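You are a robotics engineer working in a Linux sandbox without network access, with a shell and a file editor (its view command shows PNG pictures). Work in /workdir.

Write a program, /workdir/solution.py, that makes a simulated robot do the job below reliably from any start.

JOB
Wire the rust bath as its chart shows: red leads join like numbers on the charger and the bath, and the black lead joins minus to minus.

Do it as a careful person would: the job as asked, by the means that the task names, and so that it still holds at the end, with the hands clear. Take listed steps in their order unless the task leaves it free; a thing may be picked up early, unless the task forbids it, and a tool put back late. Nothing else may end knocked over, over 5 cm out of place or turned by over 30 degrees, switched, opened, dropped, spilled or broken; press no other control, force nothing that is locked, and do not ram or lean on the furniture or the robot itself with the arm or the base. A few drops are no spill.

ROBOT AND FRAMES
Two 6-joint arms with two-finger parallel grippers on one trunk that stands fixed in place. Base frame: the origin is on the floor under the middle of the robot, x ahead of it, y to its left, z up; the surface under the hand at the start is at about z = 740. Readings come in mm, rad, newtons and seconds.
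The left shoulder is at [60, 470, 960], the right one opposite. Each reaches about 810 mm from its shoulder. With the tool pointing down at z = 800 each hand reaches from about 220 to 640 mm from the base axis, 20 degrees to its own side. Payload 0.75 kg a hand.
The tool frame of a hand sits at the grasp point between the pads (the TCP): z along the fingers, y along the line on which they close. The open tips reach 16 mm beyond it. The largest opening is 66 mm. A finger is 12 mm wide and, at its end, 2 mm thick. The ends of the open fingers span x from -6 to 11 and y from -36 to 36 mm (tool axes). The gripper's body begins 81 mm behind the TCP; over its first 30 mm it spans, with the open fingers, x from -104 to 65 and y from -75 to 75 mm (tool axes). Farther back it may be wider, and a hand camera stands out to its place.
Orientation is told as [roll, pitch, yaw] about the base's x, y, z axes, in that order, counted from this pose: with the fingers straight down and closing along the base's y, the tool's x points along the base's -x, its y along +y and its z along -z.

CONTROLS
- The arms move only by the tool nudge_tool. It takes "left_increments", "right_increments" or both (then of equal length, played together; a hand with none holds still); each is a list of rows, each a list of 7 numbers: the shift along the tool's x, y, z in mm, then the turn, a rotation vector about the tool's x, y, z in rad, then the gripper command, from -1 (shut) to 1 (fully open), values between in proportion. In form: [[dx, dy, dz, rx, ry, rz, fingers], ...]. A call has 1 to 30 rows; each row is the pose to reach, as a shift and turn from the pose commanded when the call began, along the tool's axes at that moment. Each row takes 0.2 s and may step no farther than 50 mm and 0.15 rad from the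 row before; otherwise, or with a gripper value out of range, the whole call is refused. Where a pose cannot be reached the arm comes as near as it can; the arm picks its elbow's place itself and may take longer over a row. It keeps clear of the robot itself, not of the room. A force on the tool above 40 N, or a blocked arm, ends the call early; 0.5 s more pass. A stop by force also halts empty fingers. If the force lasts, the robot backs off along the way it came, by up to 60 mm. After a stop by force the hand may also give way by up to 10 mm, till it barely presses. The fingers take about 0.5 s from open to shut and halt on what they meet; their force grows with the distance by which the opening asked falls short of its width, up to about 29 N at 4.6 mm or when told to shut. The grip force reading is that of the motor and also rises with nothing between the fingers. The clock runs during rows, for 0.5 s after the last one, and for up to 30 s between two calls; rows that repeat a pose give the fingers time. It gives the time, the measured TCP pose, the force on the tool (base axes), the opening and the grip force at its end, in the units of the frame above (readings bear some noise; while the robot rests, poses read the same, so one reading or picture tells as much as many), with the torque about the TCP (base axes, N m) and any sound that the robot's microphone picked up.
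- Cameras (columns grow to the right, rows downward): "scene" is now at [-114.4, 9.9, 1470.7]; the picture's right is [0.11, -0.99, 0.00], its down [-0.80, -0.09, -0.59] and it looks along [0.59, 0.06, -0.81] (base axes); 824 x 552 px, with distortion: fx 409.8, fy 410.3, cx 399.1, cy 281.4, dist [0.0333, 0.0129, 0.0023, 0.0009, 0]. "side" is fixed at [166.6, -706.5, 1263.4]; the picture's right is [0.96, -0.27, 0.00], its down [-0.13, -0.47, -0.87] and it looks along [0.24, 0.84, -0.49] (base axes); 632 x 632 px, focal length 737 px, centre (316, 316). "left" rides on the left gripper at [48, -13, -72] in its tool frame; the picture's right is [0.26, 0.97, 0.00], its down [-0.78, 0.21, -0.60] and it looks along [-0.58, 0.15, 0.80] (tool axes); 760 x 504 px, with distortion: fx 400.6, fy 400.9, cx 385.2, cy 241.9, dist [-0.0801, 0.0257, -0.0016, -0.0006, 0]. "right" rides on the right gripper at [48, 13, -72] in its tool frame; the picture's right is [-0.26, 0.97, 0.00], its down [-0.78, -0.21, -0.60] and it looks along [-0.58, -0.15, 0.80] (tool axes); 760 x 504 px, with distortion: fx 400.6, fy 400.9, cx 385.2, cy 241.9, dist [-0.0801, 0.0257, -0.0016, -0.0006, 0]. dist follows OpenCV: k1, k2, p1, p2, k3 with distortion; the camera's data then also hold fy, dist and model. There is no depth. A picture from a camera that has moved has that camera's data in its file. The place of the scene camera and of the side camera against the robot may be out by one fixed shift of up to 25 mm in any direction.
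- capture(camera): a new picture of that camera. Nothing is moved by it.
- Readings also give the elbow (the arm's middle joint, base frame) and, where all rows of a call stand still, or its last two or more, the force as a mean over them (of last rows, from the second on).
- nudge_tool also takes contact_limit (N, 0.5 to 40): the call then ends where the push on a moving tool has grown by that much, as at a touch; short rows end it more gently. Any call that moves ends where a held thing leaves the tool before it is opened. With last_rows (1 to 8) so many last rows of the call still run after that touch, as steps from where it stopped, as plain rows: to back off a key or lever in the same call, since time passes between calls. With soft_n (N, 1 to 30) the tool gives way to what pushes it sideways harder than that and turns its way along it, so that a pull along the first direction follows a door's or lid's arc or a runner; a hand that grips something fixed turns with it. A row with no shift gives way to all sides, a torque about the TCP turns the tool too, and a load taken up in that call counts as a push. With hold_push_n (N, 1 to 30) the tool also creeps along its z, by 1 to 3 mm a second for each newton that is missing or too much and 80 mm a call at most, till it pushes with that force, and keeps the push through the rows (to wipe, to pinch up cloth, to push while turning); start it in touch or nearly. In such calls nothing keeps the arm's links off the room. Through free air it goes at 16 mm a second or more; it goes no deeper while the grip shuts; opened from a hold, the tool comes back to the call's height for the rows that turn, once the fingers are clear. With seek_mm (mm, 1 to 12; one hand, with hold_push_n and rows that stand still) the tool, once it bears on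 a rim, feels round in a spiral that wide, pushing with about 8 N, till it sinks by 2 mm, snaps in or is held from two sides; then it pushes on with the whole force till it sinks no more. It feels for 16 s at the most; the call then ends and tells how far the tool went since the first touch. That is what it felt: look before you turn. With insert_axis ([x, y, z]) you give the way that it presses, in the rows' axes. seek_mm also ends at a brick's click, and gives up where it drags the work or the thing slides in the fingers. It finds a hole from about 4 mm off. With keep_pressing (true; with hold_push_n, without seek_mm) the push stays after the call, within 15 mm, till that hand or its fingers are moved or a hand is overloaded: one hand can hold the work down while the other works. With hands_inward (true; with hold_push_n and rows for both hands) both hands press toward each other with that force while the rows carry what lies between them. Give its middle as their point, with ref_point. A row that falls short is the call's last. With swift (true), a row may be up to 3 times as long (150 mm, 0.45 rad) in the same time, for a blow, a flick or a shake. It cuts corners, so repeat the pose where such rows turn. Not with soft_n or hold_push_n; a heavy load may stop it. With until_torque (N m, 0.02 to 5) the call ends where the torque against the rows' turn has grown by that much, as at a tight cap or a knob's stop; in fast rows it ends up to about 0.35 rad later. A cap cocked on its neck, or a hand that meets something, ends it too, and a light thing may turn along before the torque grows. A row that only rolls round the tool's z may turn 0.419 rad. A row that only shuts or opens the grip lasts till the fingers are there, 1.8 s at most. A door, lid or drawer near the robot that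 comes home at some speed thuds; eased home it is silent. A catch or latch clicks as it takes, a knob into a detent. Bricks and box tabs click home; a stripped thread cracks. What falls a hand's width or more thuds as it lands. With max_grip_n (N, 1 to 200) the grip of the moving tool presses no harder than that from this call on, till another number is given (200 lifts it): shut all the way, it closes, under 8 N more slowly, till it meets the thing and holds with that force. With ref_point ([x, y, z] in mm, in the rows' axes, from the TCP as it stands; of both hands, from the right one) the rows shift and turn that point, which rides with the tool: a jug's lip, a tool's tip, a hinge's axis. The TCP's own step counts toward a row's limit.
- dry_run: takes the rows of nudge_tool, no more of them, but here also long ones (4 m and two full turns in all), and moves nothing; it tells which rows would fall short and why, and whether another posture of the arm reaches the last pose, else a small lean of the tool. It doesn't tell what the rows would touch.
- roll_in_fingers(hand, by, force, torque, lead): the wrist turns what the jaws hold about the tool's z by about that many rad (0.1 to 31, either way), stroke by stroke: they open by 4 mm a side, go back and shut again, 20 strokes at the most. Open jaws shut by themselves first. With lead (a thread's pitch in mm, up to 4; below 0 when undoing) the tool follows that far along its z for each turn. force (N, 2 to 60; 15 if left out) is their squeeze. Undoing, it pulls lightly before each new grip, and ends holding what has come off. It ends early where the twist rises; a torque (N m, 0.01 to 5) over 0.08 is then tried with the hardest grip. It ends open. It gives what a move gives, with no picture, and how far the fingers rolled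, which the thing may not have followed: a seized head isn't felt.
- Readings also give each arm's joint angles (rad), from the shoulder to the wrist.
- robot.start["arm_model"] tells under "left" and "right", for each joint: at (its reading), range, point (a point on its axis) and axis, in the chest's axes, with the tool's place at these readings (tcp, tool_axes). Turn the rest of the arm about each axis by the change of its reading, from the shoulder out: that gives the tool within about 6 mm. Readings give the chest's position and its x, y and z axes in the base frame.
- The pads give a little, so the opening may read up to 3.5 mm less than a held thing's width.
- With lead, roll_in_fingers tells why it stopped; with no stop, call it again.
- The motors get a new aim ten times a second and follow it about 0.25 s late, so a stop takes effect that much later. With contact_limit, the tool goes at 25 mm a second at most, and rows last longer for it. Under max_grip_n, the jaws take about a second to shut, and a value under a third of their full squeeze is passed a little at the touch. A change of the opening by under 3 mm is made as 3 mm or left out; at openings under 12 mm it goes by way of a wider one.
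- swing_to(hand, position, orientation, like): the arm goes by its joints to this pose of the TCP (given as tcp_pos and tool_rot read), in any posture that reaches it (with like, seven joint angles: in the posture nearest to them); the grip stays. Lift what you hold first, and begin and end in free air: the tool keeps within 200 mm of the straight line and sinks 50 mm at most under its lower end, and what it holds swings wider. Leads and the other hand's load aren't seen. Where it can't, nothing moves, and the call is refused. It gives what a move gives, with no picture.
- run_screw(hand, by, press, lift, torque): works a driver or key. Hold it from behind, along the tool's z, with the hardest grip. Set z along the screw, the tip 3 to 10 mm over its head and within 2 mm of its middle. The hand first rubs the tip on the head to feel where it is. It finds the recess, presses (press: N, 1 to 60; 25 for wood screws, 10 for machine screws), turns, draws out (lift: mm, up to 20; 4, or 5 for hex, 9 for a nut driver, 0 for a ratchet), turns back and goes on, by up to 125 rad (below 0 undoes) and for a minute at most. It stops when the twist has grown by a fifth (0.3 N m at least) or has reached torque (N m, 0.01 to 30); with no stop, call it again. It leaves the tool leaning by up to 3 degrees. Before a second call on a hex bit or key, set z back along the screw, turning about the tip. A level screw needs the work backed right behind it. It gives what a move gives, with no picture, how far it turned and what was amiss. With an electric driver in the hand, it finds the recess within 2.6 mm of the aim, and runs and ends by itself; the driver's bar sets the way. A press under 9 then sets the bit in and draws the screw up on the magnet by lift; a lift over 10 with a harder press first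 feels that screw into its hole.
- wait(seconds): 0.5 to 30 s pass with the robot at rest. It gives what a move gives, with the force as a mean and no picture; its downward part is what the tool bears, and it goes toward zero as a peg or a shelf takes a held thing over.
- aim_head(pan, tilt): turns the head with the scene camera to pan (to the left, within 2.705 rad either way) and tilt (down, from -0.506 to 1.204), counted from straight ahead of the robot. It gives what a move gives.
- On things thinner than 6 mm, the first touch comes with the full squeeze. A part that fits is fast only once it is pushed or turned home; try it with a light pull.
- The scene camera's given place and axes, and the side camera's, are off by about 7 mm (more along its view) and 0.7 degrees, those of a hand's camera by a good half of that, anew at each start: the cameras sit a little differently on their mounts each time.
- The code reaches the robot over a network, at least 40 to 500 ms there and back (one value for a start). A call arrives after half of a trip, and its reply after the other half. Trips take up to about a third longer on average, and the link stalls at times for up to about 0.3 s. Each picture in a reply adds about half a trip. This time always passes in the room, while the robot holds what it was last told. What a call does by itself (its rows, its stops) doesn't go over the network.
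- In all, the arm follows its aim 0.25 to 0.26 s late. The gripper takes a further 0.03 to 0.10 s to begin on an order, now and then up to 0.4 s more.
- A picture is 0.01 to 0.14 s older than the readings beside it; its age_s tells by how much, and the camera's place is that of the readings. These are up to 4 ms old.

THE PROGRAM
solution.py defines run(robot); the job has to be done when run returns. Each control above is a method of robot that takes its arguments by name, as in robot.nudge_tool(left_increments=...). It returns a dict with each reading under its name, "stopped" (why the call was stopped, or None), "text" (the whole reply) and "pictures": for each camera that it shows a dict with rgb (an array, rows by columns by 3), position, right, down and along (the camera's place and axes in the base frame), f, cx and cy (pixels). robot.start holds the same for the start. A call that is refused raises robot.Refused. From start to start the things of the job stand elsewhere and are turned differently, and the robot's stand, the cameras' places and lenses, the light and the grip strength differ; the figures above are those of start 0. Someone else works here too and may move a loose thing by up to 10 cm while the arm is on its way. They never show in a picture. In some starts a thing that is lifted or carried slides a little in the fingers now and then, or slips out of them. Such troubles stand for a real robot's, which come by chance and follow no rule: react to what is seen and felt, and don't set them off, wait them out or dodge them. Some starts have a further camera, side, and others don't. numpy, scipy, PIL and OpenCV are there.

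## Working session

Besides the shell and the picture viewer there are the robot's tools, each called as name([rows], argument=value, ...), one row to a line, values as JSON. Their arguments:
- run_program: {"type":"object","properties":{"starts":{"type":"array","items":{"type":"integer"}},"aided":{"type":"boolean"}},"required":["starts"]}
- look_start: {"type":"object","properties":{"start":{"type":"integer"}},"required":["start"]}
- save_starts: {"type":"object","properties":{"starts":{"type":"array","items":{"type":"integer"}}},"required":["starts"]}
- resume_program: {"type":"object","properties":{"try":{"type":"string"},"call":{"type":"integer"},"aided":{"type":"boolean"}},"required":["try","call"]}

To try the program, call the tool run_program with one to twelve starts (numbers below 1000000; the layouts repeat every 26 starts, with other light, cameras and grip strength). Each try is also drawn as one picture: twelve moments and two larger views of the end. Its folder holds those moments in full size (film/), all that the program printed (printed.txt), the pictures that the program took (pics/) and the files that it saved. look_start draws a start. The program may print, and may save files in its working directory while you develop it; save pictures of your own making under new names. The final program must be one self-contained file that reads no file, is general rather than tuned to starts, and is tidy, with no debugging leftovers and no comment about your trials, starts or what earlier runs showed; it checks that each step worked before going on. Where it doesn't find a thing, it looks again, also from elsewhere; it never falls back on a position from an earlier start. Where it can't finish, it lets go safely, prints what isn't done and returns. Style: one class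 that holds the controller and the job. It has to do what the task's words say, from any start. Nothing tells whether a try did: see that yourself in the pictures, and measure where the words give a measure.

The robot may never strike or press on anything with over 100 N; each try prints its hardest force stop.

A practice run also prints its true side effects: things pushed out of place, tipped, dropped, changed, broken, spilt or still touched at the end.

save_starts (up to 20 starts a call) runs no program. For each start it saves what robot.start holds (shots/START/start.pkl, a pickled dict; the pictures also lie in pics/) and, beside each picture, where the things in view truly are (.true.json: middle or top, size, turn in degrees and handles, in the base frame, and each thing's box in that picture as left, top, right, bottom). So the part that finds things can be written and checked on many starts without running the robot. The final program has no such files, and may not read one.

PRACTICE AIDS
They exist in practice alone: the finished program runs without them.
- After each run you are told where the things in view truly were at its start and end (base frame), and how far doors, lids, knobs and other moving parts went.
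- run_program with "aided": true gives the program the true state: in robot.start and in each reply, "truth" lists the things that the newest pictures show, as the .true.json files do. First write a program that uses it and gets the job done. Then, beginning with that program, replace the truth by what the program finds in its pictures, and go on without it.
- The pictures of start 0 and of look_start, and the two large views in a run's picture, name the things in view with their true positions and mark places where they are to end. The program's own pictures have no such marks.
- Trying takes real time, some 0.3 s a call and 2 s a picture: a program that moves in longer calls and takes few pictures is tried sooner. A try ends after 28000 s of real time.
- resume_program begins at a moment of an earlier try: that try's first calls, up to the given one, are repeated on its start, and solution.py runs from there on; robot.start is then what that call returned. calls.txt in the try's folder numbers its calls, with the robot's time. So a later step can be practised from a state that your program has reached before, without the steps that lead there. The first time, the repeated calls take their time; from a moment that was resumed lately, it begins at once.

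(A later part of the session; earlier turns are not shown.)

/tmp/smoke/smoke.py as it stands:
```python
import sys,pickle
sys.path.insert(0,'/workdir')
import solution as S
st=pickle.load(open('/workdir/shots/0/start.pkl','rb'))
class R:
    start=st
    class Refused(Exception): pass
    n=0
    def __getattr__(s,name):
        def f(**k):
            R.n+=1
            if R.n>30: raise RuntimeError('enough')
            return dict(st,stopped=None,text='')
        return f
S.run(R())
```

```bash
cd /workdir; sed -n 268,280p ctl.py; echo ......; sed -n 520,875p ctl.py
```

```text
                for slant in (UPRIGHT, 1.25) for roll in (0, -0.13, 0.13, -0.24, 0.24, -0.33, 0.33)
                for style in [(slant, roll, False), (slant, roll, True)][:2 - to_insert]]
        if to_insert:
            ways.append((self.sure_merit(hand, plug, p, axis, self.SLANT, 0.12), (self.SLANT, 0, False)))
        return max((merit * 0.4 ** plug.tried.count((hand, style)), style) for merit, style in ways)

    def plugging_pose(self, hand, socket, heading, held, back=0., aside=0., up=0., lean=0.):
        """The pose that holds the tip of the pin so far before a socket, to the hand's own side of it and above it."""
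        R, left = tool_axes(heading, self.SLANT), np.cross(UP, level(heading))
        R = turn(left * lean) @ aligning(R @ held.axis, -UP) @ R
        return socket - back * level(heading) + aside * SIDES[hand] * left + up * UP - R @ (held.p + TIP * held.axis), R

    def best_heading(self, hand, device, name):
......
            if other == hand or not self.offset[other].any():
                self.offset[other] = (p - plug.p) * [1, 1, 0]
        if self.lower(hand, q, R, 6) > 11:
            raise Mishap("the fingers do not get down to the plug")
        self.set_grip(hand, 0.)
        if not 11 < self.width(hand) < 17:
            self.set_grip(hand, 32.)
            raise Mishap("the fingers did not close on the plug")
        q, R = self.pose(hand)
        self.held = Bag(hand=hand, plug=plug, p=R.T @ (np.r_[p[:2], q[2] - 6] - q), axis=R.T @ axis, style=style, home=False)
        self.move(hand, q + UP * 85 - 15 * axis, R, step=25.)
        plug.tried = []
        self.gauge(self.look(hand), anew=True)

    def hover(self, p, axis, style, doubt):
        """Brings the held plug over a spot of the table, and lowers it till it touches, which is due within doubt mm."""
        hand = self.held.hand
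        q, R, _ = self.grasp(p + self.offset[hand], axis, *style)
        here = self.pose(hand)[0]
        if here[2] > q[2] + 120:
            self.move(hand, np.r_[q[:2] - 30 * unit(q[:2] - self.shoulder[hand][:2]), min(here[2], 930)], R)
        self.move(hand, q + UP * 70 - 25 * axis, R)
        self.move(hand, q + UP * (doubt + 13), R, within=4.)
        self.lower(hand, q, R, doubt)
        return R

    def lay(self, p, axis, doubt):
        held, hand = self.held, self.held.hand
        R = self.hover(p, axis, (held.style[0], 0, held.style[2]), doubt)
        held.plug.p, held.plug.axis = p, axis
        held.plug.laid.append((p, axis))
        self.held = None
        self.set_grip(hand, 30.)
        self.move(hand, self.pose(hand)[0] + UP * 60, R)

    def trim(self):
        """Brings the held plug to its slant for plugging: pressed flat on the table in a light grip, it turns between the pads."""
        held, hand = self.held, self.held.hand
        for _ in range(4):
            if abs(np.arctan2(held.axis[0], held.axis[2]) - self.SLANT - 0.02) < 0.14:
                return
            held.style = (self.SLANT, 0, False)
            _, p, axis = self.better_place(held.plug, None, {hand: (1, held.style)})
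            held.plug.laid.append((p, axis))
            R = self.hover(p, axis, held.style, 20 if self.pose(hand)[0][2] < 880 else 28)
            self.bear(hand, R, 7., max_grip_n=6.)
            self.send(hand, [self.pose(hand)] * 5, max_grip_n=200.)
            self.creep(hand, *self.pose(hand), free=False)
            self.move(hand, self.pose(hand)[0] + UP * 70, R, step=25.)
            held.axis = R.T @ axis
            self.gauge(self.look(hand), anew=True)
        raise Mishap("the plug does not take its slant")

    def rake(self, plug):
        """Draws a plug out with the fingertips from where it lies too close to something to be gripped."""
        ways = []
        for heading in heading_of(plug.axis) + np.array([1.1, 1.57, 2.04, -1.1, -1.57, -2.04]):
            out = -level(heading)
            if max(self.best_grasp(hand, plug, False, (plug.p + 65 * out, plug.axis))[0] for hand in SIDES) <= 0:
                continue
            for hand in SIDES:
                for lean, beyond in zip(*grid((0.15, 0.3, 0.45, 0.6), (16, 11, 6))):
                    R = tool_axes(heading, lean)
                    grasp = -beyond * out - 7 * UP - R @ [8.3, 0, 15]
                    ease = min(self.ease(hand, plug.p + self.offset[hand] + grasp + more, R) for more in (0, 70 * out, 60 * (out + UP)))
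                    merit = min(1, ease, (self.room(hand, plug.p + grasp, R, 12, plug) + 1) / 5)
                    ways.append((merit * (beyond / 16 - 0.4 * lean + 0.2 * abs(np.cross(out, plug.axis)[2])), hand, grasp, R, out))
        merit, hand, grasp, R, out = max(ways, key=lambda way: way[0], default=(0,) * 5)
        if merit <= 0:
            raise Mishap("the plug is out of the hands' reach")
        for height in (130, 60):
            self.move(hand, plug.p + self.offset[hand] + grasp + 60 * out + height * UP, R, within=8.)
        q = self.spot(hand, plug)[0] * [1, 1, 0] + plug.p[2] * UP + grasp
        self.grip[hand] = 12.
        self.move(hand, q + 26 * UP, R, within=2.)
        q = q + (self.lower(hand, q, R, 12) + 1) * UP
        for far in range(10, 81, 10):
            self.creep(hand, q + far * out, R)
        self.move(hand, q + 70 * (out + UP), R)
        plug.p, plug.tried = plug.p + 65 * out, []

    def aim(self, device, name, heading, *offsets):
        """The pose to ask of the holding hand so that the pin truly stands at these offsets from a socket."""
        known = self.belief(self.held.hand, device)
        p, R = self.plugging_pose(self.held.hand, self.socket(device, name) + known.p - device.p, heading, self.held, *offsets)
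        return p, known.tilt.T @ R

    def approach(self, device, name, heading):
        """Brings the pin close to a socket by sight, and starts again from further off where it loses sight of it.

        Tells whether a cord lies near the socket."""
        hand = self.held.hand
        p, R = self.aim(device, name, heading, *self.LOOKOUTS[0])
        before = [p + [-back, 0, -10] for back in (40, 20)]
        self.move(hand, next((q for q in before if self.ease(hand, q, R) > 0.3), p), R)
        for again in range(3):
            covered = []
            for offsets, within, spans in zip(self.LOOKOUTS, (12., 5., 2.5), ((110,), (18, 30), (6, 15))):
                self.move(hand, *self.aim(device, name, heading, *(offsets + again * np.array([12, -4, 3, 0]))), within=within)
                covered.append(self.sight(hand, device, name, *spans))
                if covered[-1] is None:
                    break
            else:
                return max(covered[1:]) > 0.03
            device.seen_by.pop(hand, None)
        raise Mishap(f"the {hand} hand does not see the {device.name}")

    def alight(self, device, name, heading, aside, drift=np.zeros(3)):
        """Sets the pin down lightly, so far beside a socket, allowing for the drift of the arm. Returns the pose aimed at."""
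        hand = self.held.hand
        p, R = self.aim(device, name, heading, 0, aside)
        if self.pose(hand)[0][2] < p[2] + 5:
            self.creep(hand, np.r_[self.pose(hand)[0][:2], p[2] + 9], R)
        self.move(hand, p - drift + 9 * UP, R, within=2.5)
        self.lower(hand, p - drift, R, 2)
        return p, R

    def sweep(self, device, name, heading):
        """Runs the pin round a socket from beside it, to push any cord out of the way."""
        hand = self.held.hand
        for angle in np.radians(np.arange(0, 406, 45)):
            p, R = self.aim(device, name, heading, 10.5 * np.sin(angle), 10.5 * np.cos(angle))
            self.creep(hand, np.r_[p[:2], max(self.pose(hand)[0][2], p[2] - 2)], R, free=False, push=1.5)

    def sound(self, device, name):
        """With the pin pressed on a device's top, learns how far it is from the camera, which a picture tells only roughly."""
        held, hand = self.held, self.held.hand
        self.sight(hand, device, name, 2, 6)
        (p, R), known = self.pose(hand), self.belief(hand, device)
        ball, R = held.p + (TIP - PIN) * held.axis, known.tilt @ R
        ray = unit(ball - self.mount[hand].p)
        held.p = held.p + ray * np.clip((known.p[2] + PIN - (p + R @ ball)[2]) / (R @ ray)[2], -6, 6)

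    def press(self, top):
        """Pushes the held plug down ever harder from where its pin has come to rest, twisting it to and fro once it is in the
        hole, and easing off if the hand wanders; top is the hand's height with the pin's tip at the rim. Returns the depth."""
        hand, tip, force = self.held.hand, self.held.p + TIP * self.held.axis, 5.
        p, R = self.pose(hand)
        line, depth = p + R @ tip, top - p[2]
        for side in (1, -1) * 12:
            (p, Q), home = self.pose(hand), self.held.home
            at = p + Q @ tip
            line = at if depth < 5 else line
            Q = turn(UP * 0.07 * side * (depth > 5 and not home)) @ R
            self.creep(hand, np.r_[line[:2], at[2]] - Q @ tip, Q, free=False, push=force)
            p, Q = self.pose(hand)
            before, depth = depth, top - p[2]
            force += 2.5 * (depth < before + 1.5 and not self.held.home)
            if (home or force > (26 if depth > 3.5 else 10) or np.linalg.norm(self.last[hand + "_force"]) > 34
                    or np.linalg.norm((p + Q @ tip - line)[:2]) > 6):
                break
        self.creep(hand, *self.pose(hand), free=False)
        return depth

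    def insert(self, device, name):
        held, hand = self.held, self.held.hand
        _, heading = self.best_heading(hand, device, name)
        in_the_way, drift = self.approach(device, name, heading), np.zeros(3)
        for attempt in range(8):
            if attempt % 3 == 0:
                _, R = self.alight(device, name, heading, 7.5)
                self.bear(hand, R, 3.5)
                if in_the_way or attempt:
                    self.sweep(device, name, heading)
                    self.bear(hand, R, 3.5)
                self.sound(device, name)
            p, R = self.alight(device, name, heading, 0, drift)
            drift = drift + 0.6 * np.clip(self.pose(hand)[0] - p, -2.5, 2.5) * [1, 1, 0]
            depth = self.press(p[2])
            if depth > 3.5:
                break
            self.sound(device, name)
        for _ in range(3):
            if not held.home and depth > 3.5:
                if depth > 9:
                    self.regrip(np.clip(depth - 11, 0, 5))
                depth = self.press(self.pose(hand)[0][2] + min(depth, 11))
        if not held.home:
            raise Mishap("the plug does not go home")
        self.held = None
        held.plug.socket, device.filled[name] = (device, name), held.plug
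        self.set_grip(hand, 26.)
        p, R = self.pose(hand)
        self.move(hand, p - 45 * level(heading) + 16 * UP, R)
        self.move(hand, p - 70 * level(heading) + 90 * UP, R)

    def regrip(self, rise):
        """Takes the plug, which stands in its socket, anew and so many mm higher."""
        hand = self.held.hand
        self.set_grip(hand, 22.)
        p, R = self.pose(hand)
        self.move(hand, p + rise * UP, R, within=1.5)
        self.held.p = self.held.p + (self.pose(hand)[0] - p)[2] * self.held.axis
        self.set_grip(hand, 0.)

    # ---------------------------------------------------------------- the job

    def free_places(self, plug, anchor):
        """Spots and directions on the table where a plug may be laid, with their costs, the best first; anchor is the socket
        of the lead's other end."""
        busy = np.maximum(cord_map(self.scene, RED), cord_map(self.scene, DARK)) > 0.7
        busy &= box_distance(CELLS, plug.p - 4 * plug.axis, heading_of(plug.axis), [40, 16, 99]) > 0
        gap = CELL * cv2.distanceTransform((~busy).astype(np.uint8), cv2.DIST_L2, 5)
        solid = np.min([box_distance(CELLS, device.p, device.heading, [*device.half, 200]) for device in self.devices], 0)
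        spots = CELLS[::3, ::3][(self.table & (gap > 5) & (solid > 14))[::3, ::3]] * [1, 1, 0] + LYING * UP
        spots = spots[self.open_table(self.scene.p, spots, 14)]
        index, heading = grid(np.arange(len(spots)), np.radians(np.arange(0, 360, 12)))
        spots, axes = spots[index], np.c_[np.cos(heading), np.sin(heading), 0 * heading]
        cost = np.linalg.norm(spots - plug.p, axis=1) / 250 + 0.4 * (1 - axes @ plug.axis)
        for s, t, need in ((-20, 0, 7), (-10, 0, 11), (0, 0, 11), (10, 0, 11), (20, 0, 5), (28, 0, 5), (2, 16, 7), (2, -16, 7)):
            cells = cell_of(spots + s * axes + t * np.cross(UP, axes))
            cost += 0.6 * np.maximum(1 - gap[cells] / need, 0) + 9 * (solid[cells] < need + 2)
        rear = spots - 24 * axes
        for p, axis in plug.laid:
            cost += 0.7 * np.exp(-np.linalg.norm(spots - p, axis=1) / 30 - 2 * (1 - axes @ axis))
        if anchor is not None:
            span = np.linalg.norm((rear - anchor)[:, :2], axis=1)
            cost += np.maximum(span - SLACK, 0) / 50 + 9 * (span > SLACK + 70)
        if plug.mate.socket is None:
            cost += np.maximum(np.linalg.norm(rear - plug.mate.p, axis=1) - (CORD - 30), 0) / 70
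        return [(spots[i], axes[i], cost[i]) for i in np.argsort(cost)[:6000]]

    def better_place(self, plug, taker, ways, anchor=None):
        """One of the hands in ways (each with its best grasp), and a place to which it can move a plug so that the hand
        named taker, if any, can take it for plugging, even if the cord turns it somewhat."""
        best = (np.inf,)
        for p, axis, cost in self.free_places(plug, self.socket(*plug.mate.socket) if plug.mate.socket else anchor):
            if cost > best[0]:
                break
            for hand, (own, (slant, _, flip)) in ways.items():
                merit = self.grasp_merit(hand, plug, p, axis, (slant, 0, flip)) if own > 0 else 0
                if taker and merit > 0.2:
                    merit = min(merit + 0.3, max(self.sure_merit(taker, plug, p, axis, slant, 0.4) for slant in (UPRIGHT, 1.25)))
                if merit > 0.2:
                    best = min(best, (cost + 1.5 * (1 - merit) + 1 - own, hand, p, axis), key=lambda way: way[0])
        if len(best) == 1:
            raise Mishap("there is no way to move the plug to a better place")
        return best[1:]

    def graspable(self, plug):
        return max(self.best_grasp(hand, plug, False)[0] for hand in SIDES) > 0.05

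    def shift(self, plug, taker, anchor=None):
        if not self.graspable(plug):
            return self.rake(plug)
        hand, p, axis = self.better_place(plug, taker, {hand: self.best_grasp(hand, plug, False) for hand in SIDES}, anchor)
        self.take(hand, plug, False)
        self.lay(p, axis, 12)

    def put_back(self):
        """After a mishap, lays down the plug that a hand still holds, which may have to be twisted out of a socket first."""
        held, hand = self.held, self.held.hand
        start, R = self.pose(hand)
        if start[2] < 940:
            for i, pull in enumerate(range(2, 28, 3)):
                Q = turn(UP * 0.07 * (-1) ** i) @ R
                self.creep(hand, np.r_[start[:2], self.pose(hand)[0][2] + 4] + (R - Q) @ held.p, Q, free=False, push=-pull)
                if self.pose(hand)[0][2] > start[2] + 18:
                    break
            self.creep(hand, *self.pose(hand), free=False)
            self.move(hand, np.r_[start[:2] - 30 * unit(start[:2] - self.shoulder[hand][:2]), min(start[2] + 90, 970)], R)
        self.lay(*self.better_place(held.plug, hand, {hand: (1, held.style)})[1:], 28)

    def way(self, plug, device, name):
        """The cost of putting a plug into a socket, the hand that does it, and whether it can take the plug as it lies."""
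        ways = []
        for hand in SIDES:
            reach = self.best_heading(hand, device, name)[0]
            take = self.best_grasp(hand, plug, True)[0]
            ways.append(((1 - reach) * 2 + 50 * (reach <= 0.1) + (1 - take if take > 0.15 else 3), hand, take > 0.15))
        return min(ways)

    def whole_leads(self, name):
        """The plugs of the known leads that are not yet spoken for and have the colour for these sockets."""
        return [plug for plug in self.plugs if plug.colour == (DARK if name == "minus" else RED)
                and plug.mate and not any(end is plug or end is plug.mate for end in self.leads.values())]

    def choose_lead(self, name):
        """One plug of the lead for these sockets: the farthest loose lead of the right colour, and from then on the same."""
        if name not in self.leads:
            if not self.whole_leads(name):
                self.search(np.array([200, self.devices[0].p[1] + 130, LYING]), lambda: self.whole_leads(name))
            self.leads[name] = max(self.whole_leads(name), key=lambda plug: plug.p[0] + plug.mate.p[0])
        return self.leads[name]

    def next_step(self, name):
        """The plug to put in next for these sockets, the device that it goes into, and the device for its other end.

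        The charger's end comes first: that drags the other end least."""
        one = self.choose_lead(name)
        for plug in (one, one.mate):
            if plug.mate.socket:
                return plug, *sorted(self.devices, key=lambda device: device is plug.mate.socket[0])
        return min((one, one.mate), key=lambda plug: np.linalg.norm(plug.p - self.socket(self.devices[0], name)) + 200 * (not plug.seen)), *self.devices

    def dragged_well(self, plug, socket):
        """Whether a plug can still be picked up after its other end has dragged it toward a socket."""
        away = (plug.p - socket) * [1, 1, 0]
        pull = max(np.linalg.norm(away) - SLACK, 0)
        at = (plug.p - pull * unit(away), unit(plug.axis + pull / 40 * unit(away)))
        return pull < 15 or max(self.best_grasp(hand, plug, False, at)[0] for hand in SIDES) > 0.45

    def advance(self, name):
        """Takes the next step with the lead for these sockets: plugs in one end, or lays one ready."""
        plug, device, other = self.next_step(name)
        if not plug.seen:
            self.search(plug.p, lambda: plug.seen)
        mate, socket = plug.mate, self.socket(device, name)
        _, hand, ready = self.way(plug, device, name)
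        if not ready:
            self.shift(plug, hand)
        elif mate.seen and len(mate.tried + mate.laid) < 2 and not self.dragged_well(mate, socket):
            self.shift(mate, self.way(mate, other, name)[1], socket)
        else:
            self.take(hand, plug, True)
            self.trim()
            self.insert(device, name)

    def recover(self):
        """Leaves both hands empty."""
        for _ in range(2):
            try:
                if self.held:
                    self.put_back()
            except Mishap as mishap:
                print(mishap)
        self.held = None
        for hand in SIDES:
            if self.grip[hand] < 20:
                self.grip[hand] = 30.
                try:
                    self.send(hand, [self.pose(hand)] * 3, max_grip_n=200.)
                except Mishap as mishap:
                    print(mishap)

    def unwired(self):
        return [name for name in self.ORDER if any(name not in device.filled for device in self.devices)]

    def run(self):
        tries = dict.fromkeys(self.ORDER, 14)
        name = self.ORDER[0]
        while name and sum(tries.values()) > 0:
            try:
                tries[name] -= 1
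                self.survey()
                name = next((name for name in self.unwired() if tries[name] > 0), None)
                if name:
                    self.advance(name)
            except Mishap as mishap:
                print(f"lead {name}: {mishap}")
                self.recover()
        print("not wired: " + ", ".join(self.unwired()) if self.unwired() else "all five leads are plugged in")


def run(robot):
    Wiring(robot).run()
```

```bash
cd /workdir; cat geo.py; cat debug.py; cat build.py; cat ev.py; cd /tmp/smoke && timeout 300 python3 smoke.py 2>&1 | tail -5; head -20 log.txt
```

```text
SIDES = {"left": 1, "right": -1}
STRAIGHT_DOWN = np.diag([-1., 1., -1.])
TABLE = 740.
LYING = TABLE + 7.5
CORD = 490.
SLACK = 340.
UPRIGHT = np.pi / 2
JOINTS = (0, 1, 3, 4, 5, 6)
PLAY = np.radians([0.16, 0.8, 0.34, 0.05, 0.2, 0.05])
STIFFNESS = 1000 * np.array([150., 230, 260, 57, 87, 10])


def tool_axes(heading, lean=0., roll=0.):
    """A tool that faces heading, with its fingers leaning that way and rolled about that direction."""
    return Rotation.from_euler("ZXY", [heading, roll, -lean]).as_matrix() @ STRAIGHT_DOWN


def level(heading):
    return np.array([np.cos(heading), np.sin(heading), 0.])


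def heading_of(v):
    return np.arctan2(v[1], v[0])


def wrapped(angle):
    return (angle + np.pi) % (2 * np.pi) - np.pi


def aligning(a, b):
    """The least turn that takes the direction a to b."""
    return turn(unit(np.cross(a, b)) * np.arccos(np.clip(a @ b, -1, 1)))


def gripper_points(hand, width):
    """Points on the hull of the gripper in tool axes, and which of them lie on the fingers."""
    fingers = [(x, side * (width / 2 + 2 + 0.3 * (16 - z)), z) for side in (1, -1) for z in (15, 5, -8, -22, -36, -50, -62)
               for x in (min(8 + 0.3 * (16 - z), 28), max(-2 - 0.39 * (16 - z), -28))]
    body = np.vstack([np.stack(grid(*part), 1) for part in (
        ((-20, 0, 20), np.linspace(-75, 75, 13), [-73]), ((-32, 32), np.linspace(-75, 75, 7), [-100]),
        ((45, 65), np.array((-10, 0, 10)) - 16 * SIDES[hand], (-73, -93)),
        ((-65, -106), (-21, 0, 21), [-105]), ([-118], (-21, 0, 21), [-133]), ((-35, 35), (-35, 0, 35), (-140, -180, -220)))])
    return np.vstack([fingers, body]), np.arange(len(fingers) + len(body)) < len(fingers)


def box_distance(points, centre, heading, half):
    d = np.abs((points - centre) @ turn(UP * heading)) - half
    return np.linalg.norm(np.maximum(d, 0), axis=-1) + np.minimum(d.max(-1), 0)


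def twist_between(start, goal):
    return np.r_[goal[0] - start[0], turn_of(goal[1] @ start[1].T)]


def fit_held(view, p, axis, colour, search):
    """Fits a plug between the fingers, in tool axes: about the given pose, or after a search all round it."""
    across = np.array([0., 1, 0])
    if search:
        along, deep, pitch = grid(np.arange(-12, 13.), np.arange(-8, 9, 2.), np.arange(-.4, .41, .1))
        shifts, turns = p + along[:, None] * axis + deep[:, None] * np.cross(axis, across), turn(pitch[:, None] * across)
        best = edge_support(view, placed(plug_outline(view.p, p, axis, colour), -p, np.eye(3)), shifts, turns, 3.).argmax()
        p, axis = shifts[best], turns[best] @ axis
    away = np.cross(axis, across)

    def pose(x):
        return p + x[0] * axis + x[1] * away + x[2] * across, turn(x[3] * across + x[4] * away) @ axis

    spread, reaches = ([4, 3, .5, .1, .02], [6, 3, 2, 2]) if search else ([.5, .2, .3, .003, .005], [3, 2])
    fit = fit_outline(view, lambda x: plug_outline(view.p, *pose(x), colour), spread, reaches)
    p, axis = pose(fit.x)
    return Bag(p=p, axis=axis, fit=fit, ends=fit.good[ENDS].mean(), score=fit.good.sum() / max(fit.shown.sum(), 30))


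# ======== development only ========
import time as _time, pickle as _pickle, traceback as _tb
from PIL import Image as _Image, ImageDraw as _Draw
np.set_printoptions(precision=1, suppress=True, linewidth=250)
_log = open("log.txt", "w"); _views = []; _S = Bag(depth=0, n=0, truth=None, w=None)
def L(*a): _log.write(" " * _S.depth + " ".join(str(x) for x in a) + "\n"); _log.flush()
def _s(v):
    if isinstance(v, Bag):
        if hasattr(v, "name"): return v.name
        if hasattr(v, "rgb"): return "view"
        if hasattr(v, "colour"): return "plug%s%s" % ("RGK"[v.colour], v.p[:2].round())
        return "bag"
    if isinstance(v, np.ndarray):
        if v.shape == (3, 3): return "R" + str(np.degrees(Rotation.from_matrix(v @ STRAIGHT_DOWN).as_euler("ZXY")).round())
        return str(v.round(2))
    if isinstance(v, (tuple, list)): return "(" + ",".join(_s(x) for x in v[:8]) + ")"
    if isinstance(v, float): return "%.2f" % v
    return str(v)
def _flush():
    while _views:
        n, v, fits = _views.pop()
        im = _Image.fromarray((255 * (v.rgb / 255.) ** .8).astype(np.uint8)); d = _Draw.Draw(im)
        for f in fits:
            for p, g, s in zip(f.px, f.good, f.shown):
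                if s: d.rectangle([p[0] - .5, p[1] - .5, p[0] + .5, p[1] + .5], fill=(0, 255, 0) if g > .4 else (255, 0, 255))
        im.save("o%03d.jpg" % n, quality=88)
def _rec(name, pick):
    f = globals()[name]
    def g(view, *a, **k):
        r = f(view, *a, **k)
        if _views: _views[-1][2].extend(pick(r))
        if name == "find_device" and len(a) > 7:
            with open("fits.pkl", "ab") as o: _pickle.dump(dict(n=_S.n, pic=_S.pic, p=view.p, R=view.R, tcp=view.tcp, hidden=np.packbits(view.hidden), dev=a[0].name, filled={n: p.colour for n, p in a[0].filled.items()}, args=a[1:], found=(r.p, r.R, r.score, r.discs)), o)
        if name == "find_device": L("  dev", a[0].name, r.p, np.degrees(turn_of(r.R @ a[2].T)), "d", r.p - a[1], "score %.2f" % r.score, [int(x) for x in r.discs.values()])
        if name == "fit_held": L("  held", a[3], "%.2f %.2f" % (r.score, r.ends), r.p, "slant %.1f" % np.degrees(np.arctan2(r.axis[0], r.axis[2])))
        if name == "lying_plugs": L("  plugs", " ".join("%s%s%d/%d" % ("RGK"[p.colour], p.p.round().astype(int), p.paint * 100, p.edges * 100) for p in r if p.edges > .4))
        return r
    globals()[name] = g
_rec("find_device", lambda r: [r.fit]); _rec("lying_plugs", lambda r: [p.fit for p in r if p.edges > .45]); _rec("fit_held", lambda r: [r.fit])
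_mv = make_view
def make_view(pic):
    _flush(); v = _mv(pic); _views.append((_S.n, v, [])); return v
class _Robot:
    def __init__(s, r): s.r = r; s.start = r.start; s.Refused = r.Refused
    def __getattr__(s, name):
        def f(**k):
            r = getattr(s.r, name)(**k); _S.n += 1
            if name == "capture":
                T = r.get("truth"); o = ""; pic = r["pictures"][k["camera"]]
                if k["camera"] == "scene": _S.scene = dict(pic, rgb=cv2.imencode(".png", pic["rgb"])[1])
                else: _S.pic = {a: b for a, b in pic.items() if a != "rgb"}
                if T and k["camera"] != "scene":
                    p = _S.w.pose(k["camera"])[0]; P = [t for t in T if "plug" in t["name"]]
                    if P: t = min(P, key=lambda t: np.linalg.norm(t["centre"] - p)); o = "true %s tilt %s yaw %s" % (t["centre"], t["tilt"], t["yaw"])
                L("  #%d pic" % _S.n, k["camera"], o)
            elif name == "nudge_tool":
                h = "left" if "left_increments" in k else "right"; opt = {a: b for a, b in k.items() if "incr" not in a and a != "insert_axis"}
                extra = [l.replace("the commanded pose is now the measured one", "RB").replace(" tool went since the first touch", "").replace("the force on the tool changed", "touch")[:110] for l in r["text"].split("\n") if l and not l.startswith(("left_", "right_", "time", "chest", "head ", "left joints allow", "right joints allow"))]
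                L("  #%d t%.0f" % (_S.n, r["time_s"]), h[0], len(k[h + "_increments"]), _S.goal, "->", np.array(r[h + "_tcp_pos"]), "F", np.array(r[h + "_force"]).round(), "w", r[h + "_grip_width"], opt or "", extra or "")
            return r
        return f
def _state(w):
    ix = lambda p: next((i for i, q in enumerate(w.plugs) if q is p), None)
    return dict(devices=[(d.p, d.heading, d.seen_by, {n: ix(p) for n, p in d.filled.items()}) for d in w.devices], offset=w.offset, table=w.table, mount=w.mount,
                plugs=[dict(vars(p), mate=ix(p.mate), socket=p.socket and (p.socket[0].name == "bath", p.socket[1])) for p in w.plugs], leads={n: ix(p) for n, p in w.leads.items()},
                pic=_S.scene, last={k: v for k, v in w.last.items() if k not in ("pictures", "truth")})
def _trace(name):
    f = getattr(Wiring, name)
    def g(self, *a, **k):
        if name == "advance": _pickle.dump(_state(self), open("s%04d.pkl" % _S.n, "wb"))
        _S.w = self; L(name, *map(_s, a)); _S.depth += 1
        try:
            r = f(self, *a, **k)
            if name == "sound": L("= sounded", self.held.p)
            elif name == "survey": L("= stands", " ".join("%s%s:%.2f" % (d.name[0], n, self.stands(d, n)) for d in self.devices for n in d.filled), "loose", [_s(p) + "?" * (not p.seen) for p in self.plugs if not p.socket])
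            elif r is not None: L("=", _s(r))
            if name == "take": L("mount", [(m.p - m.told_p, round(m.quality, 2)) for m in self.mount.values()], "offset", list(self.offset.values()))
            return r
        except Mishap as m:
            L("!!", m); raise
        finally: _S.depth -= 1
    setattr(Wiring, name, g)
for _n in "advance survey next_step take lay insert shift spot sound lower recover press search rake regrip put_back sweep trim approach sight".split():
    if hasattr(Wiring, _n): _trace(_n)
def _goal(name):
    f = getattr(Wiring, name)
    def g(self, hand, p, R, *a, **k):
        _S.goal = "%s%s%s" % (name[0], p, " F%d" % k["push"] if k.get("push") else ""); r = f(self, hand, p, R, *a, **k); _S.goal = ""; return r
    setattr(Wiring, name, g)
_S.goal = ""; _goal("move"); _goal("creep")
_print = print; LIMIT = 4; _S.mishaps = 0
class _Enough(Exception): pass
def print(*a):
    L(*a)
    if str(a[0]).startswith("lead "):
        _S.mishaps += 1
        if _S.mishaps > LIMIT: raise _Enough()
    if str(a[0]).startswith(("not wired", "all five")): _print(*a, "mishaps", _S.mishaps)
_sg = Wiring.set_grip
def _set_grip(self, hand, width):
    if width == 26. and "truth" in self.robot.start: L("gap"); self.look(hand); L("= 0 ")
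    _sg(self, hand, width)
Wiring.set_grip = _set_grip
def run(robot):
    try: Wiring(_Robot(robot)).run()
    except _Enough: _print("gave up")
    except Exception: L(_tb.format_exc()); _print(_tb.format_exc()[-300:])
    _flush()
import sys
parts=[open('vis.py').read(), open('dev.py').read().replace('from vis import *\n\n\n',''), open('geo.py').read(), open('ctl.py').read()]
s='\n\n'.join(p.strip('\n')+'\n' for p in parts)
open('lib.py','w').write(s)
extra=''.join('\n'+a+'\n' for a in sys.argv[1:] if a!='final')
open('solution.py','w').write(s+(open('debug.py').read()+extra if 'final' not in sys.argv else ''))
import sys,glob,re
n=int(sys.argv[2]) if len(sys.argv)>2 else 25; a=int(sys.argv[3]) if len(sys.argv)>3 else 0
for d in sorted(glob.glob('runs/'+sys.argv[1]+'*')):
    print('==',d); out=[]; call=0; cur=''; last=''
    for l in open(d+'/log.txt'):
        m=re.match(r' *#(\d+)',l)
        if m: call=int(m.group(1))
        t=l.strip()
        if t.startswith('advance'):
            if cur: out.append(cur)
            cur='#%d %s:'%(call,t[8:]); last=''
        elif re.match(r'(take|insert|lay|search|regrip|put_back|sweep|rake|drag|haul|unplug|clear)\b',t):
            w=t.split(); 
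            cur+=' '+(('T' if t.endswith('True') else 'pick')+w[1][0]+re.sub(r'[. ]+',' ',t[t.index('plug')+4:t.index(']')+1]).replace(' ]',']').replace('[ ','[') if w[0]=='take' else 'I'+w[1][0]+w[2]+'#%d'%call if w[0]=='insert' else w[0])
        elif t.startswith('press'): cur+=' p'
        elif 'heard: snap' in t: cur+=' SNAP'
        elif t.startswith('gap'): last='gap'
        elif last=='gap' and t.startswith('#') and 'true' in t: cur+=' z'+t.split(']')[0].split(',')[-1].strip()[:3]
        elif last=='gap' and t.startswith('= '): last=''
        elif t.startswith('!!') and t!=last: cur+=' !!#%d '%call+t[3:48]; last=t
        elif t.startswith('the plug is out'): cur+=' OUT:'+t[19:]
        elif t.startswith(('Traceback','not wired','all five')): cur+=' '+t
    out.append(cur); print('\n'.join(out[a:a+n]))
  File "/tmp/smoke/smoke.py", line 12, in f
    if R.n>30: raise RuntimeError('enough')
               ^^^^^^^^^^^^^^^^^^^^^^^^^^^^
RuntimeError: enough

survey
   #1 t0 r 7 m[ 300. -430. 1030.] -> [ 332.3 -123.4 1045.3] F [-1.  0. -0.] w 66.1  
   #3 t0 l 8 m[ 300.  430. 1030.] -> [ 271.8  101.2 1082.2] F [ 0. -0. -0.] w 66.1  
   #6 pic scene 
   dev charger [508.7 159.1 819.9] [0.  0.1 5. ] d [-11.3 109.1  -0.1] score 0.62 [24, 16, 24, 24, 14]
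   dev bath [ 509.7 -101.1  846.2] [-0.  -0.1 -0. ] d [ -10.3 -151.1    0.2] score 0.84 [28, 30, 29, 30, 30]
   plugs R[ 396 -209  748]98/100 R[ 215 -244  747]98/98 R[ 266 -216  747]97/98 R[ 342 -247  747]92/98 R[340 283 747]90/96 R[257 313 747]87/93 R[415 320 747]83/91 K[305 262 747]78/94 K[ 312 -267  747]73/96 R[221 286 747]87/87
   plugs K[490  79 828]30/47
 = stands  loose ['plugR[ 396. -209.]', 'plugR[ 215. -244.]', 'plugR[ 266. -216.]', 'plugR[ 342. -247.]', 'plugR[340. 283.]', 'plugR[257. 313.]', 'plugR[415. 320.]', 'plugK[305. 262.]', 'plugK[ 312. -267.]', 'plugR[221. 286.]']
advance 2
 next_step 2
  = (plugR[415. 320.],charger,bath)
 shift plugR[ 396. -209.] right [489.5 196.4 819.9]
  rake plugR[ 396. -209.]
     #7 t0 r 6 m[ 350.8 -207.1  887.6] -> [ 332.3 -123.4 1045.3] F [-1.  0. -0.] w 66.1  
   !! the right arm fell short
  !! the right arm fell short
 !! the right arm fell short
lead 2: the right arm fell short
recover
```

```bash
cd /workdir; python3 build.py 'LIMIT=3'; sed -i 's/take|insert|lay|search/take|trim|insert|lay|search/' ev.py
```

```text
(no output)
```

run_program(starts=[0,6,20,3], aided=true)

```text
start 0: the program ran to its end; ended at 563 s after 422 calls; force stops 1, the hardest at 40 N; side effects: rb lead3 a is still touched; picture: runs/027_start0/film.png
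truly, at the start (base frame, mm): red lead middle [229.0, 30.0, 743.0]; red banana plug middle [233.0, 299.0, 747.0], turned 178.0 degrees; red banana plug middle [225.0, -239.0, 747.0], turned 177.0 degrees; red lead middle [272.0, 58.0, 743.0]; red banana plug middle [269.0, 327.0, 747.0], turned 179.0 degrees; red banana plug middle [276.0, -211.0, 747.0], turned 179.0 degrees; red lead middle [352.0, 27.0, 743.0]; red banana plug middle [352.0, 296.0, 747.0], turned -180.0 degrees; red banana plug middle [352.0, -242.0, 747.0], turned 180.0 degrees; red lead middle [417.0, 65.0, 743.0]; red banana plug middle [427.0, 333.0, 747.0], turned 176.0 degrees; red banana plug middle [406.0, -204.0, 747.0], turned 176.0 degrees; black lead middle [319.0, 6.0, 743.0]; black banana plug middle [316.0, 275.0, 747.0], turned 179.0 degrees; black banana plug middle [322.0, -263.0, 747.0], turned 179.0 degrees; grey rust bath middle [516.0, -92.0, 793.0], turned -90.0 degrees
truly, at the end (base frame, mm): red lead middle [229.0, 30.0, 743.0]; red banana plug middle [232.0, 299.0, 748.0], turned -1.0 degrees; red banana plug middle [225.0, -239.0, 747.0], turned 179.0 degrees; red lead middle [271.0, 58.0, 743.0]; red banana plug middle [269.0, 327.0, 747.0], turned -179.0 degrees; red banana plug middle [274.0, -210.0, 747.0], turned 177.0 degrees; red lead middle [341.0, 74.0, 752.0]; red banana plug middle [346.0, 309.0, 748.0], turned -5.0 degrees; red banana plug middle [242.0, -46.0, 748.0], turned 134.0 degrees; red lead middle [304.0, 188.0, 751.0]; red banana plug middle [308.0, 347.0, 750.0], turned -58.0 degrees; red banana plug middle [281.0, -33.0, 748.0], turned -108.0 degrees; black lead middle [314.0, 6.0, 743.0]; black banana plug middle [315.0, 278.0, 748.0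], turned 6.0 degrees; black banana plug middle [270.0, -259.0, 747.0], turned 161.0 degrees; blue charger middle [521.0, 168.0, 780.0], turned -85.0 degrees
gave up

start 6: the program ran to its end; ended at 707 s after 552 calls; force stops 0; side effects: none; picture: runs/027_start6/film.png
truly, at the start (base frame, mm): red lead middle [238.0, -7.0, 743.0]; red banana plug middle [240.0, 262.0, 747.0], turned 178.0 degrees; red banana plug middle [236.0, -276.0, 747.0], turned 178.0 degrees; red lead middle [280.0, -34.0, 743.0]; red banana plug middle [274.0, 235.0, 747.0], turned 180.0 degrees; red banana plug middle [286.0, -303.0, 747.0], turned 179.0 degrees; red lead middle [352.0, -23.0, 743.0]; red banana plug middle [352.0, 246.0, 747.0], turned -180.0 degrees; red banana plug middle [352.0, -292.0, 747.0], turned 180.0 degrees; red lead middle [422.0, -28.0, 743.0]; red banana plug middle [431.0, 241.0, 747.0], turned 177.0 degrees; red banana plug middle [413.0, -297.0, 747.0], turned 176.0 degrees; black lead middle [319.0, -20.0, 743.0]; black banana plug middle [319.0, 249.0, 747.0], turned -180.0 degrees; black banana plug middle [319.0, -289.0, 747.0], turned 180.0 degrees; blue charger middle [533.0, 120.0, 780.0], turned -90.0 degrees
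truly, at the end (base frame, mm): red lead middle [238.0, -7.0, 743.0]; red banana plug middle [240.0, 262.0, 747.0], turned 180.0 degrees; red banana plug middle [236.0, -276.0, 747.0], turned 180.0 degrees; red lead middle [276.0, -32.0, 743.0]; red banana plug middle [280.0, 239.0, 748.0], turned 177.0 degrees; red banana plug middle [286.0, -303.0, 747.0], turned -179.0 degrees; red lead middle [345.0, -24.0, 743.0]; red banana plug middle [344.0, 244.0, 748.0], turned -4.0 degrees; red banana plug middle [352.0, -292.0, 748.0], turned 180.0 degrees; red lead middle [430.0, 99.0, 810.0]; red banana plug middle [258.0, -24.0, 747.0], turned 162.0 degrees; red banana plug middle [516.0, 159.0, 832.0], turned 136.0 degrees; black lead middle [320.0, -20.0, 743.0]; black banana plug middle [328.0, 248.0, 748.0], turned 176.0 degrees; black banana plug middle [319.0, -289.0, 747.0], turned 180.0 degrees; grey rust bath middle [541.0, -120.0, 793.0], turned -92.0 degrees
gave up

start 20: the program ran to its end; ended at 1075 s after 727 calls; force stops 1, the hardest at 53 N; side effects: rb charger is still touched; rb lead3 a is still touched; picture: runs/027_start20/film.png
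truly, at the start (base frame, mm): red lead middle [275.0, 155.0, 743.0]; red banana plug middle [269.0, 424.0, 747.0], turned 180.0 degrees; red banana plug middle [281.0, -114.0, 747.0], turned 179.0 degrees; red lead middle [326.0, 141.0, 743.0]; red banana plug middle [323.0, 410.0, 747.0], turned 179.0 degrees; red banana plug middle [329.0, -128.0, 747.0], turned 179.0 degrees; red lead middle [462.0, 123.0, 743.0]; red banana plug middle [472.0, 397.0, 747.0], turned 167.0 degrees; red banana plug middle [494.0, -141.0, 747.0], turned 180.0 degrees; red lead middle [420.0, 124.0, 743.0]; red banana plug middle [416.0, 393.0, 747.0], turned -180.0 degrees; red banana plug middle [425.0, -145.0, 747.0], turned 179.0 degrees; black lead middle [363.0, 105.0, 743.0]; black banana plug middle [365.0, 374.0, 747.0], turned 178.0 degrees; black banana plug middle [362.0, -164.0, 747.0], turned 178.0 degrees; grey rust bath middle [551.0, 28.0, 793.0], turned -93.0 degrees
truly, at the end (base frame, mm): red lead middle [275.0, 155.0, 743.0]; red banana plug middle [269.0, 424.0, 747.0], turned -179.0 degrees; red banana plug middle [281.0, -114.0, 747.0], turned -179.0 degrees; red lead middle [327.0, 141.0, 743.0]; red banana plug middle [329.0, 411.0, 748.0], turned 176.0 degrees; red banana plug middle [329.0, -128.0, 747.0], turned -179.0 degrees; red lead middle [507.0, 197.0, 827.0]; red banana plug middle [560.0, 312.0, 832.0], turned 10.0 degrees; red banana plug middle [519.0, 116.0, 857.0], turned 160.0 degrees; red lead middle [471.0, 174.0, 803.0]; red banana plug middle [556.0, 236.0, 834.0], turned -31.0 degrees; red banana plug middle [326.0, -18.0, 748.0], turned -34.0 degrees; black lead middle [361.0, 107.0, 743.0]; black banana plug middle [358.0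, 379.0, 750.0], turned 56.0 degrees; black banana plug middle [361.0, -166.0, 748.0], turned 2.0 degrees; blue charger middle [575.0, 273.0, 780.0], turned -93.0 degrees
gave up

start 3: the program ran to its end; ended at 694 s after 435 calls; force stops 0; side effects: rb lead3 a is still touched; picture: runs/027_start3/film.png
truly, at the start (base frame, mm): red lead middle [286.0, 76.0, 743.0]; red banana plug middle [300.0, 344.0, 747.0], turned 176.0 degrees; red banana plug middle [272.0, -193.0, 747.0], turned 175.0 degrees; red lead middle [336.0, 75.0, 743.0]; red banana plug middle [336.0, 344.0, 747.0], turned -180.0 degrees; red banana plug middle [336.0, -194.0, 747.0], turned 180.0 degrees; red lead middle [402.0, 77.0, 743.0]; red banana plug middle [402.0, 346.0, 747.0], turned -180.0 degrees; red banana plug middle [402.0, -192.0, 747.0], turned 180.0 degrees; red lead middle [435.0, 85.0, 743.0]; red banana plug middle [435.0, 354.0, 747.0], turned -180.0 degrees; red banana plug middle [435.0, -184.0, 747.0], turned 180.0 degrees; black lead middle [369.0, 80.0, 743.0]; black banana plug middle [369.0, 349.0, 747.0], turned -180.0 degrees; black banana plug middle [369.0, -189.0, 747.0], turned 180.0 degrees; grey rust bath middle [545.0, -32.0, 793.0], turned -90.0 degrees
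truly, at the end (base frame, mm): red lead middle [284.0, 76.0, 743.0]; red banana plug middle [294.0, 344.0, 748.0], turned -4.0 degrees; red banana plug middle [272.0, -193.0, 747.0], turned 177.0 degrees; red lead middle [337.0, 76.0, 743.0]; red banana plug middle [332.0, 347.0, 748.0], turned 6.0 degrees; red banana plug middle [336.0, -194.0, 747.0], turned 180.0 degrees; red lead middle [375.0, 80.0, 743.0]; red banana plug middle [397.0, 348.0, 748.0], turned -178.0 degrees; red banana plug middle [379.0, -187.0, 748.0], turned -160.0 degrees; red lead middle [424.0, 151.0, 800.0]; red banana plug middle [518.0, 254.0, 847.0], turned 56.0 degrees; red banana plug middle [372.0, -37.0, 748.0], turned -146.0 degrees; black lead middle [360.0, 77.0, 743.0]; black banana plug middle [357.0, 344.0, 748.0], turned -170.0 degrees; black banana plug middle [362.0, -189.0, 748.0], turned -166.0 degrees; blue charger middle [527.0, 218.0, 780.0], turned -90.0 degrees
gave up
```

```bash
cd /workdir; python3 ev.py 027
```

```text
== runs/027_start0
#4 2: rake
#29 2: pickrR[319 -200] lay
#60 2: TlR[414 331] trim !!#150 the plug does not take its slant put_back lay
#178 2: TlR[326 184] trim !!#261 the plug does not take its slant put_back lay
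#288 2: TlR[277 230] trim !!#377 the plug does not take its slant put_back lay
#405 2: TlR[293 336] !!#422 the left arm was stopped: stopped in row 1 (l
== runs/027_start20
#4 2: pickrR[514 -124] lay
#39 2: TlR[492 416] trim Ic2#95 p SNAP z831
#133 2: TlR[378 52] trim Ib2#201 p SNAP z857
#240 4: pickrR[444 -129] lay
#270 4: TlR[435 446] trim !!#345 the left arm was stopped: stopped in row 12 ( put_back lay
#374 4: TlR[321 463] trim !!#466 the plug does not take its slant put_back lay
#495 4: TlR[347 333] trim !!#591 the plug does not take its slant put_back lay
#620 4: TlR[392 365] trim Ic4#635 sweep p regrip p regrip p regrip p !!#727 the plug slipped out of the fingers
== runs/027_start3
#4 2: picklR[461 341] lay
#36 2: rake
#61 2: TlR[465 407] trim !!#142 the plug does not take its slant put_back lay
#166 2: TlR[405 389] trim !!#246 the plug does not take its slant put_back lay
#269 2: pickrR[429 -149] lay
#297 2: TlR[343 270] !!#308 the plug is no longer under the hand
#312 2: TlR[343 270] trim Ic2#379 p p p !!#435 the plug does not sit well in the fingers
== runs/027_start6
#4 2: pickrR[443 -304] lay
#38 2: TlR[467 261] trim !!#119 the plug does not take its slant put_back lay
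#141 2: TlR[382 172] trim !!#218 the plug does not take its slant put_back lay
#245 2: TlR[303 97] trim Ic2#306 p p p sweep !!#379 the plug does not sit well in the fingers put_back lay
#407 2: pickrR[422 -99] lay
#436 2: TlR[341 1] trim Ic2#474 p SNAP z832
#520 2: picklR[277 111] lay
#549 2: TrR[288 -27] !!#552 the plug is not where it was
```

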